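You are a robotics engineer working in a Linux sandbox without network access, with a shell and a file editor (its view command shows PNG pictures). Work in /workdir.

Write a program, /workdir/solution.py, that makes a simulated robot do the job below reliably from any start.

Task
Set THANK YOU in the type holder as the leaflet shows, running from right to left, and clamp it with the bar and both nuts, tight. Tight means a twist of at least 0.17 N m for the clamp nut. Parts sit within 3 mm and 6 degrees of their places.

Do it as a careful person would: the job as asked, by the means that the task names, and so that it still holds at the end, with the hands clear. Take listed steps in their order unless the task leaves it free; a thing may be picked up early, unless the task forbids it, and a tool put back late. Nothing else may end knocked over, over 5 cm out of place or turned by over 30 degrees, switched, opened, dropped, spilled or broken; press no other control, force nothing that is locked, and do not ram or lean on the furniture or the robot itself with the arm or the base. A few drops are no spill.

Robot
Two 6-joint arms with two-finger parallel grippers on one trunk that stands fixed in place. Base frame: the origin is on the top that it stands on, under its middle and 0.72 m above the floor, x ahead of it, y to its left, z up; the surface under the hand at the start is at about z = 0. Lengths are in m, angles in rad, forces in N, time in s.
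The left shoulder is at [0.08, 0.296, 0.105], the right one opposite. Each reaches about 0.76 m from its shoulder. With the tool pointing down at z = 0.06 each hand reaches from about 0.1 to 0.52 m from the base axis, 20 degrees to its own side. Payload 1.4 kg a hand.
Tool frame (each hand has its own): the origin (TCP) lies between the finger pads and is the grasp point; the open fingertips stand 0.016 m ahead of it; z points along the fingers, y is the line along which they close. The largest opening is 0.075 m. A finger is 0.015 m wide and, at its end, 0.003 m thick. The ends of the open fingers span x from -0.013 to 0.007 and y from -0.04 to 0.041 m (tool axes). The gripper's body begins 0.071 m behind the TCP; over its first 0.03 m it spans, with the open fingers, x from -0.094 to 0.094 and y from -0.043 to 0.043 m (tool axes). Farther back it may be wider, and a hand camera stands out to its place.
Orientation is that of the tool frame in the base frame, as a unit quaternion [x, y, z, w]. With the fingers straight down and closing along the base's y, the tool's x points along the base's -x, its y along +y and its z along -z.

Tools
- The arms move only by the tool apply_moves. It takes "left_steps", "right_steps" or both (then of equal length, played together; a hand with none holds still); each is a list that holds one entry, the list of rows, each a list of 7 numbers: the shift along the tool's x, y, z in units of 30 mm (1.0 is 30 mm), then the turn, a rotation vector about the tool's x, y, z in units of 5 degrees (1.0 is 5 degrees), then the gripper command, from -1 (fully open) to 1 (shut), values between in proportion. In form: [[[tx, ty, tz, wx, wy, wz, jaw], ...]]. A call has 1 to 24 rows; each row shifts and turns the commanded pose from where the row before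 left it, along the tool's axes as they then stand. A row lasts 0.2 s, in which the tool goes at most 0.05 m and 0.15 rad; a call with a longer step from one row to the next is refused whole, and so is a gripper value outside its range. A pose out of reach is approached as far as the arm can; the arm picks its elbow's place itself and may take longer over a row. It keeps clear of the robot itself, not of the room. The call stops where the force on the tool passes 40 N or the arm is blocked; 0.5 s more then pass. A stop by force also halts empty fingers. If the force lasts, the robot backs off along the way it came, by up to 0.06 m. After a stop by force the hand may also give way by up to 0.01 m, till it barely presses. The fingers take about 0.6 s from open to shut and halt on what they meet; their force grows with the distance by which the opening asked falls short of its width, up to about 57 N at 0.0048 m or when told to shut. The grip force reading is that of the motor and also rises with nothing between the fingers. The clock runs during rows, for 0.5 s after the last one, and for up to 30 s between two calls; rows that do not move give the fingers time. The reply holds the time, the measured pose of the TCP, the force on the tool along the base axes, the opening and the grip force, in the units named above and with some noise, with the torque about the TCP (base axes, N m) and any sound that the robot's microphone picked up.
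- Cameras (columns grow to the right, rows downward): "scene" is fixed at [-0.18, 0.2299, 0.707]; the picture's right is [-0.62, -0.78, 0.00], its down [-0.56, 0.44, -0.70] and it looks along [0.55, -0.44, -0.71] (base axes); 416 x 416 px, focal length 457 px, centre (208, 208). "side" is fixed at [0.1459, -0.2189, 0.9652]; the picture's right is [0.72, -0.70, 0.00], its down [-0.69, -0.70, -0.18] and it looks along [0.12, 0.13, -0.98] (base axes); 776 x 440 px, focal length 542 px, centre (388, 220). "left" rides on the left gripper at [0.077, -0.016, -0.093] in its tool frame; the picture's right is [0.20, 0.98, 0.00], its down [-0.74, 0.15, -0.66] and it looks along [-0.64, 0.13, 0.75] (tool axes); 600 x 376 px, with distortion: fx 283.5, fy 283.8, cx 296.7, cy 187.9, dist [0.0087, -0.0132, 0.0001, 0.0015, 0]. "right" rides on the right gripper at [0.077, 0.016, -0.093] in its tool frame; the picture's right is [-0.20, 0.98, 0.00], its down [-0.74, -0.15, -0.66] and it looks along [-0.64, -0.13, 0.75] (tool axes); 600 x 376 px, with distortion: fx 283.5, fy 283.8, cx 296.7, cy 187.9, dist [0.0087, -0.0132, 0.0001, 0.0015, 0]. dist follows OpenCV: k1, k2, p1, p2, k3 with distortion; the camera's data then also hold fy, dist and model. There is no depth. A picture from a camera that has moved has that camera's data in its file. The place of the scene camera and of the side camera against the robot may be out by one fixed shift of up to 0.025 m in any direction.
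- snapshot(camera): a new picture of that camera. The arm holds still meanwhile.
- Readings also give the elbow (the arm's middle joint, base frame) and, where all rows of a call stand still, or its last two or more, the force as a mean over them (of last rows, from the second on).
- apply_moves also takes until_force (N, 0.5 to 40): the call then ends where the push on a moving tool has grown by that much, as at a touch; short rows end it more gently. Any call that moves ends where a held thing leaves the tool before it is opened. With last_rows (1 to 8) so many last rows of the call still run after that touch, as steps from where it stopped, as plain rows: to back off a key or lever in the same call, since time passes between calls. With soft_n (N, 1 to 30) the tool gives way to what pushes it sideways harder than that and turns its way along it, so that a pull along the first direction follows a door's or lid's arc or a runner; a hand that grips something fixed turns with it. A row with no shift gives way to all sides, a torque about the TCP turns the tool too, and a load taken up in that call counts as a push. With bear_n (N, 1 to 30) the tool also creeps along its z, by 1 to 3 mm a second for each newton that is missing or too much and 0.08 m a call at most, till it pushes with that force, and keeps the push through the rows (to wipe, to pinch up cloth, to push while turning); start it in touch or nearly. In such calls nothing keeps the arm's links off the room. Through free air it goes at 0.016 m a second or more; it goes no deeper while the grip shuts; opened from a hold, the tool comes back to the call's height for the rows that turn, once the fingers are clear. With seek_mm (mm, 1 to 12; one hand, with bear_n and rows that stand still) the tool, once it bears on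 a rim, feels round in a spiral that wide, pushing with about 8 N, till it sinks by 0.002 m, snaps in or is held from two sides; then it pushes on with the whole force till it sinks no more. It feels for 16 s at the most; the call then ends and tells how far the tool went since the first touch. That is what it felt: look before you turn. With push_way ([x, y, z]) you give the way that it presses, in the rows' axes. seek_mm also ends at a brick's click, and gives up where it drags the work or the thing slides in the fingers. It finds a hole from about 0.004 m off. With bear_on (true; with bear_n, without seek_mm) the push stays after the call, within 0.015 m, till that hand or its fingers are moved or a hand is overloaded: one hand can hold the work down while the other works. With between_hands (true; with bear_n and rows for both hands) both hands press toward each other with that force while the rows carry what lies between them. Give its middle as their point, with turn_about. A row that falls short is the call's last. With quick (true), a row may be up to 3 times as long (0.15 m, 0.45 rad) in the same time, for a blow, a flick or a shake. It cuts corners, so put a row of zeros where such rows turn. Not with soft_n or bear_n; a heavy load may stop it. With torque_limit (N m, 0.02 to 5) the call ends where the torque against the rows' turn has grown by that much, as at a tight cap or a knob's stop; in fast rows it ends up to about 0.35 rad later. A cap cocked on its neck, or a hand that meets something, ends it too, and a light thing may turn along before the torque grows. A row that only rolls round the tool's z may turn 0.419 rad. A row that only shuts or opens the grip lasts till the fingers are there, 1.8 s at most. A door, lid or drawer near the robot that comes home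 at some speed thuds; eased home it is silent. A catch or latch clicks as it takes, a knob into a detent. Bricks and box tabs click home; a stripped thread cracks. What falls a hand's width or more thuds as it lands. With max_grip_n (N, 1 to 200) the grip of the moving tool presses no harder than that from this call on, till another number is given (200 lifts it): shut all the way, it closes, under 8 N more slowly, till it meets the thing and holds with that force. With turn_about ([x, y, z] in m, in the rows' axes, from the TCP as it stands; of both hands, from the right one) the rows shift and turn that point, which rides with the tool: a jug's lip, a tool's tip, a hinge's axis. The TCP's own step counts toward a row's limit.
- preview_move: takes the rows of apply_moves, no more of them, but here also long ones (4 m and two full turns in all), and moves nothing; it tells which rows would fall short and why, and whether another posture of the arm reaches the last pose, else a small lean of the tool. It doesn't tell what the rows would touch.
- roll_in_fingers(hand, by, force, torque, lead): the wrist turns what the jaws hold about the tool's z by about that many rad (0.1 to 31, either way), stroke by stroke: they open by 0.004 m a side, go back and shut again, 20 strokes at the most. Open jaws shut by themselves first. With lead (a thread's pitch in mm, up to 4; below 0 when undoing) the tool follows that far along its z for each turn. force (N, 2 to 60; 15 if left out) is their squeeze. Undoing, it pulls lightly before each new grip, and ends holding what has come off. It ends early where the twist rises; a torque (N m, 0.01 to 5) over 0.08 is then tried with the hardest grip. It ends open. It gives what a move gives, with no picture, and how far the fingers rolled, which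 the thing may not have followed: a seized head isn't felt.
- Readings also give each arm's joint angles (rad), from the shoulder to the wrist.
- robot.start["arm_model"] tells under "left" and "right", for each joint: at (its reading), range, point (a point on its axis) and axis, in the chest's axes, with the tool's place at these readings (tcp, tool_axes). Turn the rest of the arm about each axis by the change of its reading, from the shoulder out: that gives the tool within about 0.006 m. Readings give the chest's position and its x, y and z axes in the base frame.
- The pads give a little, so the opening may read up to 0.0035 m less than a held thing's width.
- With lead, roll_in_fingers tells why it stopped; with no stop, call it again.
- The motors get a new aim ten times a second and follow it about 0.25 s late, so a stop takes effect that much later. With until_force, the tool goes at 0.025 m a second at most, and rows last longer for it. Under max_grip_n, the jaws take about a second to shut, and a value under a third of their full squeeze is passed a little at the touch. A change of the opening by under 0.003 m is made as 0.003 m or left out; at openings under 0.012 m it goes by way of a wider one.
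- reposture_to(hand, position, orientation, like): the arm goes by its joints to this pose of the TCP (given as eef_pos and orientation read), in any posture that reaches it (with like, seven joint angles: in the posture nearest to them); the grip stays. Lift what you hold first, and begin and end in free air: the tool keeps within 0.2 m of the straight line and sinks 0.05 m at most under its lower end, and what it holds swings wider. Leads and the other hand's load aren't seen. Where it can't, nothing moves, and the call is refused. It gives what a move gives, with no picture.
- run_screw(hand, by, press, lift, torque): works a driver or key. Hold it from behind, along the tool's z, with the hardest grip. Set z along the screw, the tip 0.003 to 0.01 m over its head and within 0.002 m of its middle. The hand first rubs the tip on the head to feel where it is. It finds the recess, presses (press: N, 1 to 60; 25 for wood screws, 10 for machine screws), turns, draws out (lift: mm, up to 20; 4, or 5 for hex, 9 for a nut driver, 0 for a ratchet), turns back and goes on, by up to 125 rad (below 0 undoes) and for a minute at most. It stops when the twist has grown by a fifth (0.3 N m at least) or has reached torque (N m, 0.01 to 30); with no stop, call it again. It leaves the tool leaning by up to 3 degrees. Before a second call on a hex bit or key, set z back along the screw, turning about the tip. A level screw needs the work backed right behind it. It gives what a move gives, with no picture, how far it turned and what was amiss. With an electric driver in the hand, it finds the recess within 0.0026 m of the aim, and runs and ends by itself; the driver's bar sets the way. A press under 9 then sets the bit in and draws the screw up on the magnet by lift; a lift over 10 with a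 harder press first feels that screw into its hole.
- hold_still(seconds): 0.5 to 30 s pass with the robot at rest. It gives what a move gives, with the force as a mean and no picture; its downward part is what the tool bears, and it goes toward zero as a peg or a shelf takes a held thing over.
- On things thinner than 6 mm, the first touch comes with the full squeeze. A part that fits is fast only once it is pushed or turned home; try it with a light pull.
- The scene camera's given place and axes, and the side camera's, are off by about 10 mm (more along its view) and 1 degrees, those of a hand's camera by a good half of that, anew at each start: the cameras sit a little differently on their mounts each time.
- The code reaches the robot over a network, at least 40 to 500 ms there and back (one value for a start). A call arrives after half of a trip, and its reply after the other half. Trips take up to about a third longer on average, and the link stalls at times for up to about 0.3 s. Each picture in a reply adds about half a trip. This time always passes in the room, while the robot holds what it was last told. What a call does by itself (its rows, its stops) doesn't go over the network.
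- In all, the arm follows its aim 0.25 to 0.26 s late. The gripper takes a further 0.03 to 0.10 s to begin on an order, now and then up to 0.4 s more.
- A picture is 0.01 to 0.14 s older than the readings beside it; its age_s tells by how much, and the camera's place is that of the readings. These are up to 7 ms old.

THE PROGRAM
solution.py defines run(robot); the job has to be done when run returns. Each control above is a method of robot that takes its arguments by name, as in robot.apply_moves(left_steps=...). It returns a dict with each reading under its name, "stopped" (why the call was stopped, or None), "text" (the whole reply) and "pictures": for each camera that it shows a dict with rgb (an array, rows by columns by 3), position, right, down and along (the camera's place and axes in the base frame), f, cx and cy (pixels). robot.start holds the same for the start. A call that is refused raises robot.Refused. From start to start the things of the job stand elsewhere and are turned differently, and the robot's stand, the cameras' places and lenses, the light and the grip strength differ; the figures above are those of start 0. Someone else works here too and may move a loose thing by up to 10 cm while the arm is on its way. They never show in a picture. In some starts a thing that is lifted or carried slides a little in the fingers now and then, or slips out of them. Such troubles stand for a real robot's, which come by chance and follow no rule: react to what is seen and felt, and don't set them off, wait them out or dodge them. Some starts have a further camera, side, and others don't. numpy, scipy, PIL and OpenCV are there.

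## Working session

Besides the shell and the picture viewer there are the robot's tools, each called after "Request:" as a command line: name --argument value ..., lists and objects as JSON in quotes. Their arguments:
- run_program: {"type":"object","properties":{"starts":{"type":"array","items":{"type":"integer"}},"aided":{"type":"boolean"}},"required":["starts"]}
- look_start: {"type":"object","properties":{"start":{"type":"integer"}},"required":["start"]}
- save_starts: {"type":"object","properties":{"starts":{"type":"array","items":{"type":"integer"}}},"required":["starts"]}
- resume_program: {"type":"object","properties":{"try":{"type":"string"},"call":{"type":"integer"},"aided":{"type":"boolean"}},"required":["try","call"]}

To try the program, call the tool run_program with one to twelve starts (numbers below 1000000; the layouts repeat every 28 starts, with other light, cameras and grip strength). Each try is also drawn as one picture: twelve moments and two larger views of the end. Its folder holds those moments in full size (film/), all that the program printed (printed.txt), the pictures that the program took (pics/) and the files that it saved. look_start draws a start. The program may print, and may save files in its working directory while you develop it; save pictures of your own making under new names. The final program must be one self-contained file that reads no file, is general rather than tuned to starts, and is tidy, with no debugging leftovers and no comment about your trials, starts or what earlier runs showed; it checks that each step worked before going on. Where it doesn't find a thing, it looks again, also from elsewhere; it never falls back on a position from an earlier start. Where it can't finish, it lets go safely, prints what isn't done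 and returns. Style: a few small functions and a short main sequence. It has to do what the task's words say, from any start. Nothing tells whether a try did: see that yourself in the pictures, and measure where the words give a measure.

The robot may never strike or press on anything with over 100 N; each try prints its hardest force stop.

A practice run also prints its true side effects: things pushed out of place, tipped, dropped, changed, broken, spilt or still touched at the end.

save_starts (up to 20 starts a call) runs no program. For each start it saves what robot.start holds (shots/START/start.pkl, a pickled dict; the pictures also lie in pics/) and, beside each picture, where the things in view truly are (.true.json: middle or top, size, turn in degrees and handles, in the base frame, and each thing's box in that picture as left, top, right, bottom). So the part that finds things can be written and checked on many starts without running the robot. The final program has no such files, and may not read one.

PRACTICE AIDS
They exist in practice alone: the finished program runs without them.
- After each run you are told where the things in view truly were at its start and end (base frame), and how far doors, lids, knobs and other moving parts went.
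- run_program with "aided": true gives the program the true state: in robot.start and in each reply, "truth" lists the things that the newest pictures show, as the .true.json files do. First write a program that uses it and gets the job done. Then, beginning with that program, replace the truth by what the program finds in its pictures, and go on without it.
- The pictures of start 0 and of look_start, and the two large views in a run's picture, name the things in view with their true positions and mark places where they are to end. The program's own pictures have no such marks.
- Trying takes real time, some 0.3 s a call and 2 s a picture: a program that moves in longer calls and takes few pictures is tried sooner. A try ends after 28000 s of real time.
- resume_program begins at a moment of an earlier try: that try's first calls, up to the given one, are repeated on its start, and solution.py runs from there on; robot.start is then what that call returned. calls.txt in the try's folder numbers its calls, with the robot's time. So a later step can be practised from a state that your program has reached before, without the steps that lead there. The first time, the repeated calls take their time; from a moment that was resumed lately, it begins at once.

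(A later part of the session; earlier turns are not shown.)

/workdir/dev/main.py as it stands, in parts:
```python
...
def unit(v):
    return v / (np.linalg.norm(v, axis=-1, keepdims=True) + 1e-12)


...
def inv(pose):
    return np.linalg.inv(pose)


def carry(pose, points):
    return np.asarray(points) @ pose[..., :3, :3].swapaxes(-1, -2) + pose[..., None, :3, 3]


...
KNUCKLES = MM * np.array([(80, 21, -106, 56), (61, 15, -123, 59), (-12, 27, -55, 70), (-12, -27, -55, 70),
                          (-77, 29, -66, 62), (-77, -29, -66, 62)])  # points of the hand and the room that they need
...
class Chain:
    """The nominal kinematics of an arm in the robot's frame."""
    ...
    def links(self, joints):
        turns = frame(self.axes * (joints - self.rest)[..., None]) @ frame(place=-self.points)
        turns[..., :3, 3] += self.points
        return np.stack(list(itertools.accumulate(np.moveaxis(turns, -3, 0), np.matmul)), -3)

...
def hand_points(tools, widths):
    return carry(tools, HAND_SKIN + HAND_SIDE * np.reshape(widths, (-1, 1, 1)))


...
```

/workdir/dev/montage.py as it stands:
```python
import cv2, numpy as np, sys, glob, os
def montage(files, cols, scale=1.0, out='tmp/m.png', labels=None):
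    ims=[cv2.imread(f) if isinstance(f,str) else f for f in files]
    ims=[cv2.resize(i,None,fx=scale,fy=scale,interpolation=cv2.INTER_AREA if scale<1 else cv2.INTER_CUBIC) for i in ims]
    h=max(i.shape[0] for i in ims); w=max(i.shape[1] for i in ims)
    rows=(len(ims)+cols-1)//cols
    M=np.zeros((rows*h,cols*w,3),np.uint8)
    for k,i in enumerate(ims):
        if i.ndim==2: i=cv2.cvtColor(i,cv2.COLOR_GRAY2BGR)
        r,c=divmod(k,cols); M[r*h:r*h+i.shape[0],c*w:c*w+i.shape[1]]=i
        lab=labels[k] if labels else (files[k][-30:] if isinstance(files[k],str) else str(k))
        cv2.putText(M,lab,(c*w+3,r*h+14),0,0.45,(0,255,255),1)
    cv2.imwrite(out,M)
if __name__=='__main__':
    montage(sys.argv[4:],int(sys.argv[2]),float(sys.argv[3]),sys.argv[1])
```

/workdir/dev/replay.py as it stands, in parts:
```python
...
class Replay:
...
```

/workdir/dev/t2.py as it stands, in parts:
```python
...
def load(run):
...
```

```bash
cd /workdir/dev; export OMP_NUM_THREADS=1; cat > c1.py <<'E'
from again import *
from main import *
np.set_printoptions(suppress=True,linewidth=200,precision=2)
ch=Chain(Replay('036_start99').start,'right')
D=list(np.load('../tmp/body.npy'))
for f in ('037_start99','035_start60','035_start71'):
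    for r in pickle.load(open(f'../runs/{f}/prev.pkl','rb')):
        if 'every row' in r[2] or r[2].startswith("right hand would fall short: row 3 (row 3: the arm would meet"):D.append(np.r_[r[0],r[3] if len(r)>3 else .028,'every row' in r[2],0])
D=np.array(D);D=D[np.unique(np.c_[(D[:,:6]/.012).round(),D[:,7]],axis=0,return_index=True)[1]]
Q,W,ok=D[:,:6],D[:,6],D[:,7]>0;L=ch.links(Q);F=L[:,-1]@ch.home
U=inv(L[:,1])@F;bone=unit(ch.points[2]-ch.points[1])
def knuckle(K,U=U):
    p=carry(U,K[:,:3])-ch.points[1]
    return (np.linalg.norm(p-np.maximum(0,p@bone)[...,None]*bone,axis=-1)-K[:,3])*1000
def boxd(P,x,y,z):
    e=np.abs(P)-[x,y,z];return np.linalg.norm(np.maximum(e,0),axis=-1)+np.minimum(e.max(-1),0)
H=hand_points(F,W).astype(np.float32)
plate=boxd((H-[.06,-.3,0])*1000,39,97,72).min(1)
r=np.linalg.norm(H[...,:2],axis=-1);pole=np.min([np.maximum(r-a,H[...,2]-h).min(1) for a,h in ((.055,.045),(.043,.12),(.028,.8))],0)*1000
kn=knuckle(KNUCKLES)
if __name__=='__main__':
    print(len(D),(~ok).sum())
    un=~ok&(kn.min(1)>3)&(plate>3)&(pole>10)
    print('unexplained',un.sum(),'false alarms',(ok&(kn.min(1)<-3)).sum(),(ok&(plate<-3)).sum(),(ok&(pole<3)).sum())
    for i in np.flatnonzero(un)[::max(1,un.sum()//45)]:print(Q[i],round(W[i]*1000),int(D[i,8]),F[i,:3,3]*1000//1,kn[i]//1,round(plate[i]),round(pole[i]))
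E
timeout 550 python3 c1.py
```

```text
14192 1304
unexplained 53 false alarms 36 30 52
[-1.06 -0.61  2.85  1.09  0.68  1.96] 28 0 [ 238. -301.   69.] [137. 112.  66.  50.  36.  11.] 5 230
[-0.24  0.13  2.31  1.51  1.6   0.97] 28 0 [ 133. -285.   70.] [91. 86. 45.  4. 85. 56.] 10 213
[-0.02 -1.35  3.    0.63  1.47  1.56] 28 0 [ 249. -245.   46.] [108.  81.  82.  55.  84.  54.] 28 150
[ 0.04 -0.2   2.35  1.48  1.07  0.12] 75 0 [ 122. -213.  107.] [ 24.  28.  54.  11. 103.  68.] 10 154
[0.38 0.16 2.33 1.52 1.51 2.03] 26 0 [ 124. -221.   38.] [162. 152.  63.  33.  56.  12.] 3 154
[ 0.44 -0.42  2.31  1.43  1.57  0.58] 29 1 [ 125. -242.   95.] [54. 54. 43. 12. 98. 76.] 19 141
[ 0.45 -0.19  2.4   1.27  1.38  0.56] 28 0 [ 117. -212.   60.] [ 60.  56.  57.  14. 107.  75.] 4 128
[ 0.51 -0.24  2.4   1.32  1.15 -1.14] 29 0 [ 128. -228.   53.] [ 34.  43.  12.  51.  78. 106.] 6 130
[ 0.53 -0.14  2.39  1.23  1.28 -0.67] 14 0 [ 134. -232.   43.] [  4.  20.  27.  52. 100. 117.] 18 136
[ 0.55 -0.39  2.31  1.46  1.59  0.77] 29 0 [ 115. -233.   95.] [73. 70. 46.  8. 94. 68.] 12 117
[ 0.58 -1.45  2.85  1.04  1.98  1.99] 28 0 [ 209. -238.   64.] [102.  79.  51.  17.  50.  10.] 7 116
[ 0.58 -0.19  2.4   1.29  1.51  0.55] 29 0 [ 113. -226.   56.] [ 51.  49.  47.  10. 103.  77.] 3 123
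[ 0.58 -0.19  2.41  1.27  1.51  0.55] 29 0 [ 114. -225.   51.] [ 50.  48.  48.  10. 104.  77.] 3 123
[ 0.59 -0.38  2.31  1.45  1.59  0.68] 29 0 [ 114. -233.   95.] [64. 62. 45. 10. 96. 73.] 10 126
[ 0.6  -0.07  2.33  1.34  1.23 -1.  ] 29 0 [ 130. -229.   51.] [ 37.  47.  24.  59.  91. 116.] 8 121
[ 0.62 -0.02  2.31  1.4   1.63  1.33] 29 0 [ 124. -215.   51.] [126. 118.  70.  23. 100.  57.] 5 79
[ 0.62 -0.02  2.31  1.4   1.63  1.33] 29 0 [ 123. -216.   51.] [126. 118.  70.  22.  99.  57.] 4 79
[ 0.64 -0.22  2.39  0.95  1.18 -0.26] 28 0 [ 157. -162.   41.] [  7.  25.  85.  90. 157. 160.] 39 132
[ 0.68 -0.94  2.64  0.74  1.26  0.19] 28 0 [ 156. -146.   84.] [ 11.   7.  77.  61. 135. 122.] 13 115
[ 0.68 -0.26  2.41  1.28  1.59  0.69] 25 0 [ 114. -224.   55.] [ 60.  57.  47.   8. 101.  74.] 6 112
[ 0.69 -0.28  2.41  1.28  1.59  0.7 ] 29 0 [ 112. -224.   56.] [60. 57. 46.  6. 99. 71.] 4 113
[ 0.69 -0.28  2.43  1.26  1.59  0.7 ] 25 0 [ 112. -224.   51.] [ 59.  56.  46.   6. 100.  71.] 4 112
[ 0.71 -0.1   2.34  1.41  1.69  1.47] 25 0 [ 122. -217.   51.] [127. 120.  66.  18.  93.  49.] 5 72
[ 0.79 -0.32  2.46  1.18  1.32 -0.75] 26 0 [ 123. -220.   40.] [  8.  19.  16.  49.  86. 109.] 4 97
[ 0.83 -0.06  2.32  1.38  1.72  1.25] 25 0 [ 117. -214.   51.] [111. 106.  67.  21. 106.  67.] 4 58
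[ 0.85 -0.47  2.32  1.43  1.71  0.82] 29 0 [ 111. -228.   93.] [67. 66. 42. 10. 97. 75.] 6 119
[ 0.96 -0.05  2.31  1.36  1.74  1.02] 25 0 [ 110. -213.   51.] [ 91.  88.  64.  23. 113.  82.] 3 68
[ 1.13 -0.67  2.52  1.16  1.38  0.85] 28 0 [  47. -175.   69.] [83. 72. 58.  6. 95. 53.] 6 88
[ 1.2  -0.05  2.36  1.09  1.55 -0.01] 25 0 [ 102. -182.   27.] [  4.  22.  66.  66. 139. 139.] 13 44
[ 1.2  -0.03  2.24  1.28  1.56 -0.02] 25 0 [ 103. -187.   59.] [ 11.  30.  64.  64. 137. 137.] 11 47
[ 1.2  -0.02  2.25  1.26  1.54 -0.01] 25 1 [  98. -187.   55.] [ 11.  29.  64.  62. 136. 135.] 7 44
[ 1.21 -0.04  2.37  1.08  1.53  0.  ] 25 0 [  98. -184.   22.] [  4.  21.  66.  64. 139. 137.] 8 43
[ 1.21  0.05  2.33  1.13  1.54 -0.  ] 25 0 [  96. -189.   24.] [  7.  25.  66.  64. 139. 138.] 4 43
[ 1.22 -0.94  2.53  1.19  1.36  1.37] 75 0 [  30. -157.   99.] [130. 115.  68.  17.  78.  22.] 11 61
[ 1.24 -0.37  2.36  1.21  1.54  0.34] 28 1 [  79. -181.   69.] [ 32.  38.  60.  36. 125. 109.] 5 68
[ 1.24 -0.36  2.37  1.19  1.54  0.34] 28 1 [  80. -181.   65.] [ 30.  36.  59.  36. 125. 109.] 5 68
[ 1.24 -0.36  2.43  1.11  1.56  0.33] 28 0 [  83. -181.   49.] [ 24.  29.  58.  35. 124. 108.] 3 64
[ 1.24 -0.36  2.43  1.11  1.56  0.33] 28 0 [  82. -182.   49.] [ 24.  29.  57.  35. 123. 107.] 3 63
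[ 1.23 -0.35  2.42  1.12  1.55  0.32] 25 0 [  82. -182.   50.] [ 23.  29.  58.  36. 124. 109.] 5 64
[ 1.24 -0.34  2.43  1.11  1.53  0.33] 25 1 [  79. -182.   47.] [ 24.  29.  58.  35. 123. 107.] 4 60
[ 1.24 -0.36  2.42  1.12  1.56  0.35] 28 0 [  82. -181.   50.] [ 26.  31.  58.  35. 124. 107.] 4 64
[ 1.24 -0.35  2.44  1.1   1.54  0.33] 28 1 [  79. -181.   45.] [ 24.  28.  58.  35. 123. 107.] 3 60
[ 1.28 -0.1   2.44  1.28  2.01  1.24] 26 0 [ 117. -227.   31.] [ 69.  67.  54.  10. 105.  73.] 4 33
[ 1.55 -0.16  2.46  1.02  1.81  0.32] 32 1 [  88. -185.   20.] [  7.  18.  61.  50. 130. 122.] 8 13
[ 1.55 -0.15  2.47  1.01  1.81  0.3 ] 28 0 [  88. -185.   16.] [  5.  16.  61.  51. 130. 123.] 7 12
[ 1.55 -0.14  2.46  1.01  1.8   0.29] 25 0 [  88. -185.   16.] [  5.  16.  61.  52. 131. 124.] 7 11
[ 1.55 -0.15  2.47  1.01  1.81  0.3 ] 28 0 [  88. -185.   17.] [  5.  16.  61.  51. 130. 123.] 7 12
[ 1.59 -0.48  2.29  1.47  1.53  0.28] 25 0 [  39. -225.  107.] [23. 31. 35. 15. 96. 83.] 19 64
[ 1.75 -0.49  2.29  1.47  1.54  0.42] 34 1 [  22. -230.  107.] [38. 42. 39. 12. 95. 78.] 20 68
[ 1.83 -0.61  2.41  1.34  1.64 -1.92] 75 0 [  76. -156.   86.] [144. 135.  34.  74.  14.  66.] 11 62
[ 1.88 -0.34  2.52  0.98  1.56 -0.89] 25 0 [  50. -163.   22.] [ 43.  45.  35.  82.  87. 125.] 4 23
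[ 1.89 -0.21  2.04  1.38  1.48  0.57] 75 0 [ -28. -156.  123.] [ 95.  97. 121.  85. 178. 149.] 47 15
[ 2.02 -0.27  2.22  1.07  1.58 -0.53] 28 0 [  -2. -118.   81.] [ 49.  64.  94. 125. 161. 187.] 71 11
```

```bash
cd /workdir; wc -l src/*; cat dev/build.py; ls runs | tail -20
```

```text
  165 src/a_geometry.py
  224 src/b_view.py
  291 src/c_arm.py
  162 src/d_motion.py
  338 src/e_parts.py
  154 src/f_grips.py
  160 src/g_bench.py
  205 src/h_hands.py
  214 src/i_job.py
 1913 total
import sys,glob,re
src=''.join(open(f).read() for f in sorted(glob.glob('/workdir/src/*.py')))
open('/workdir/dev/main.py','w').write(src+'\ndef checkpoint(*a):pass\n')
clean=''.join(l for l in src.splitlines(True) if not l.rstrip().endswith('#DEV'))
mode=sys.argv[1] if len(sys.argv)>1 else 'main'
if mode=='final': open('/workdir/solution.py','w').write(clean)
elif mode!='none':
    exp='' if mode=='main' else open(f'/workdir/dev/{mode}.py').read()
    wrap=open('/workdir/dev/wrap.py').read()
    open('/workdir/solution.py','w').write(src+'\n'+exp+'\n'+wrap)
print(len(clean.splitlines()),'lines')
034_start81
034_start83
034_start87
035_start60
035_start71
036_start105
036_start111
036_start115
036_start84
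036_start95
036_start97
036_start99
037_start99
038_start113
038_start116
038_start122
038_start127
038_start128
038_start133
038_start139
```

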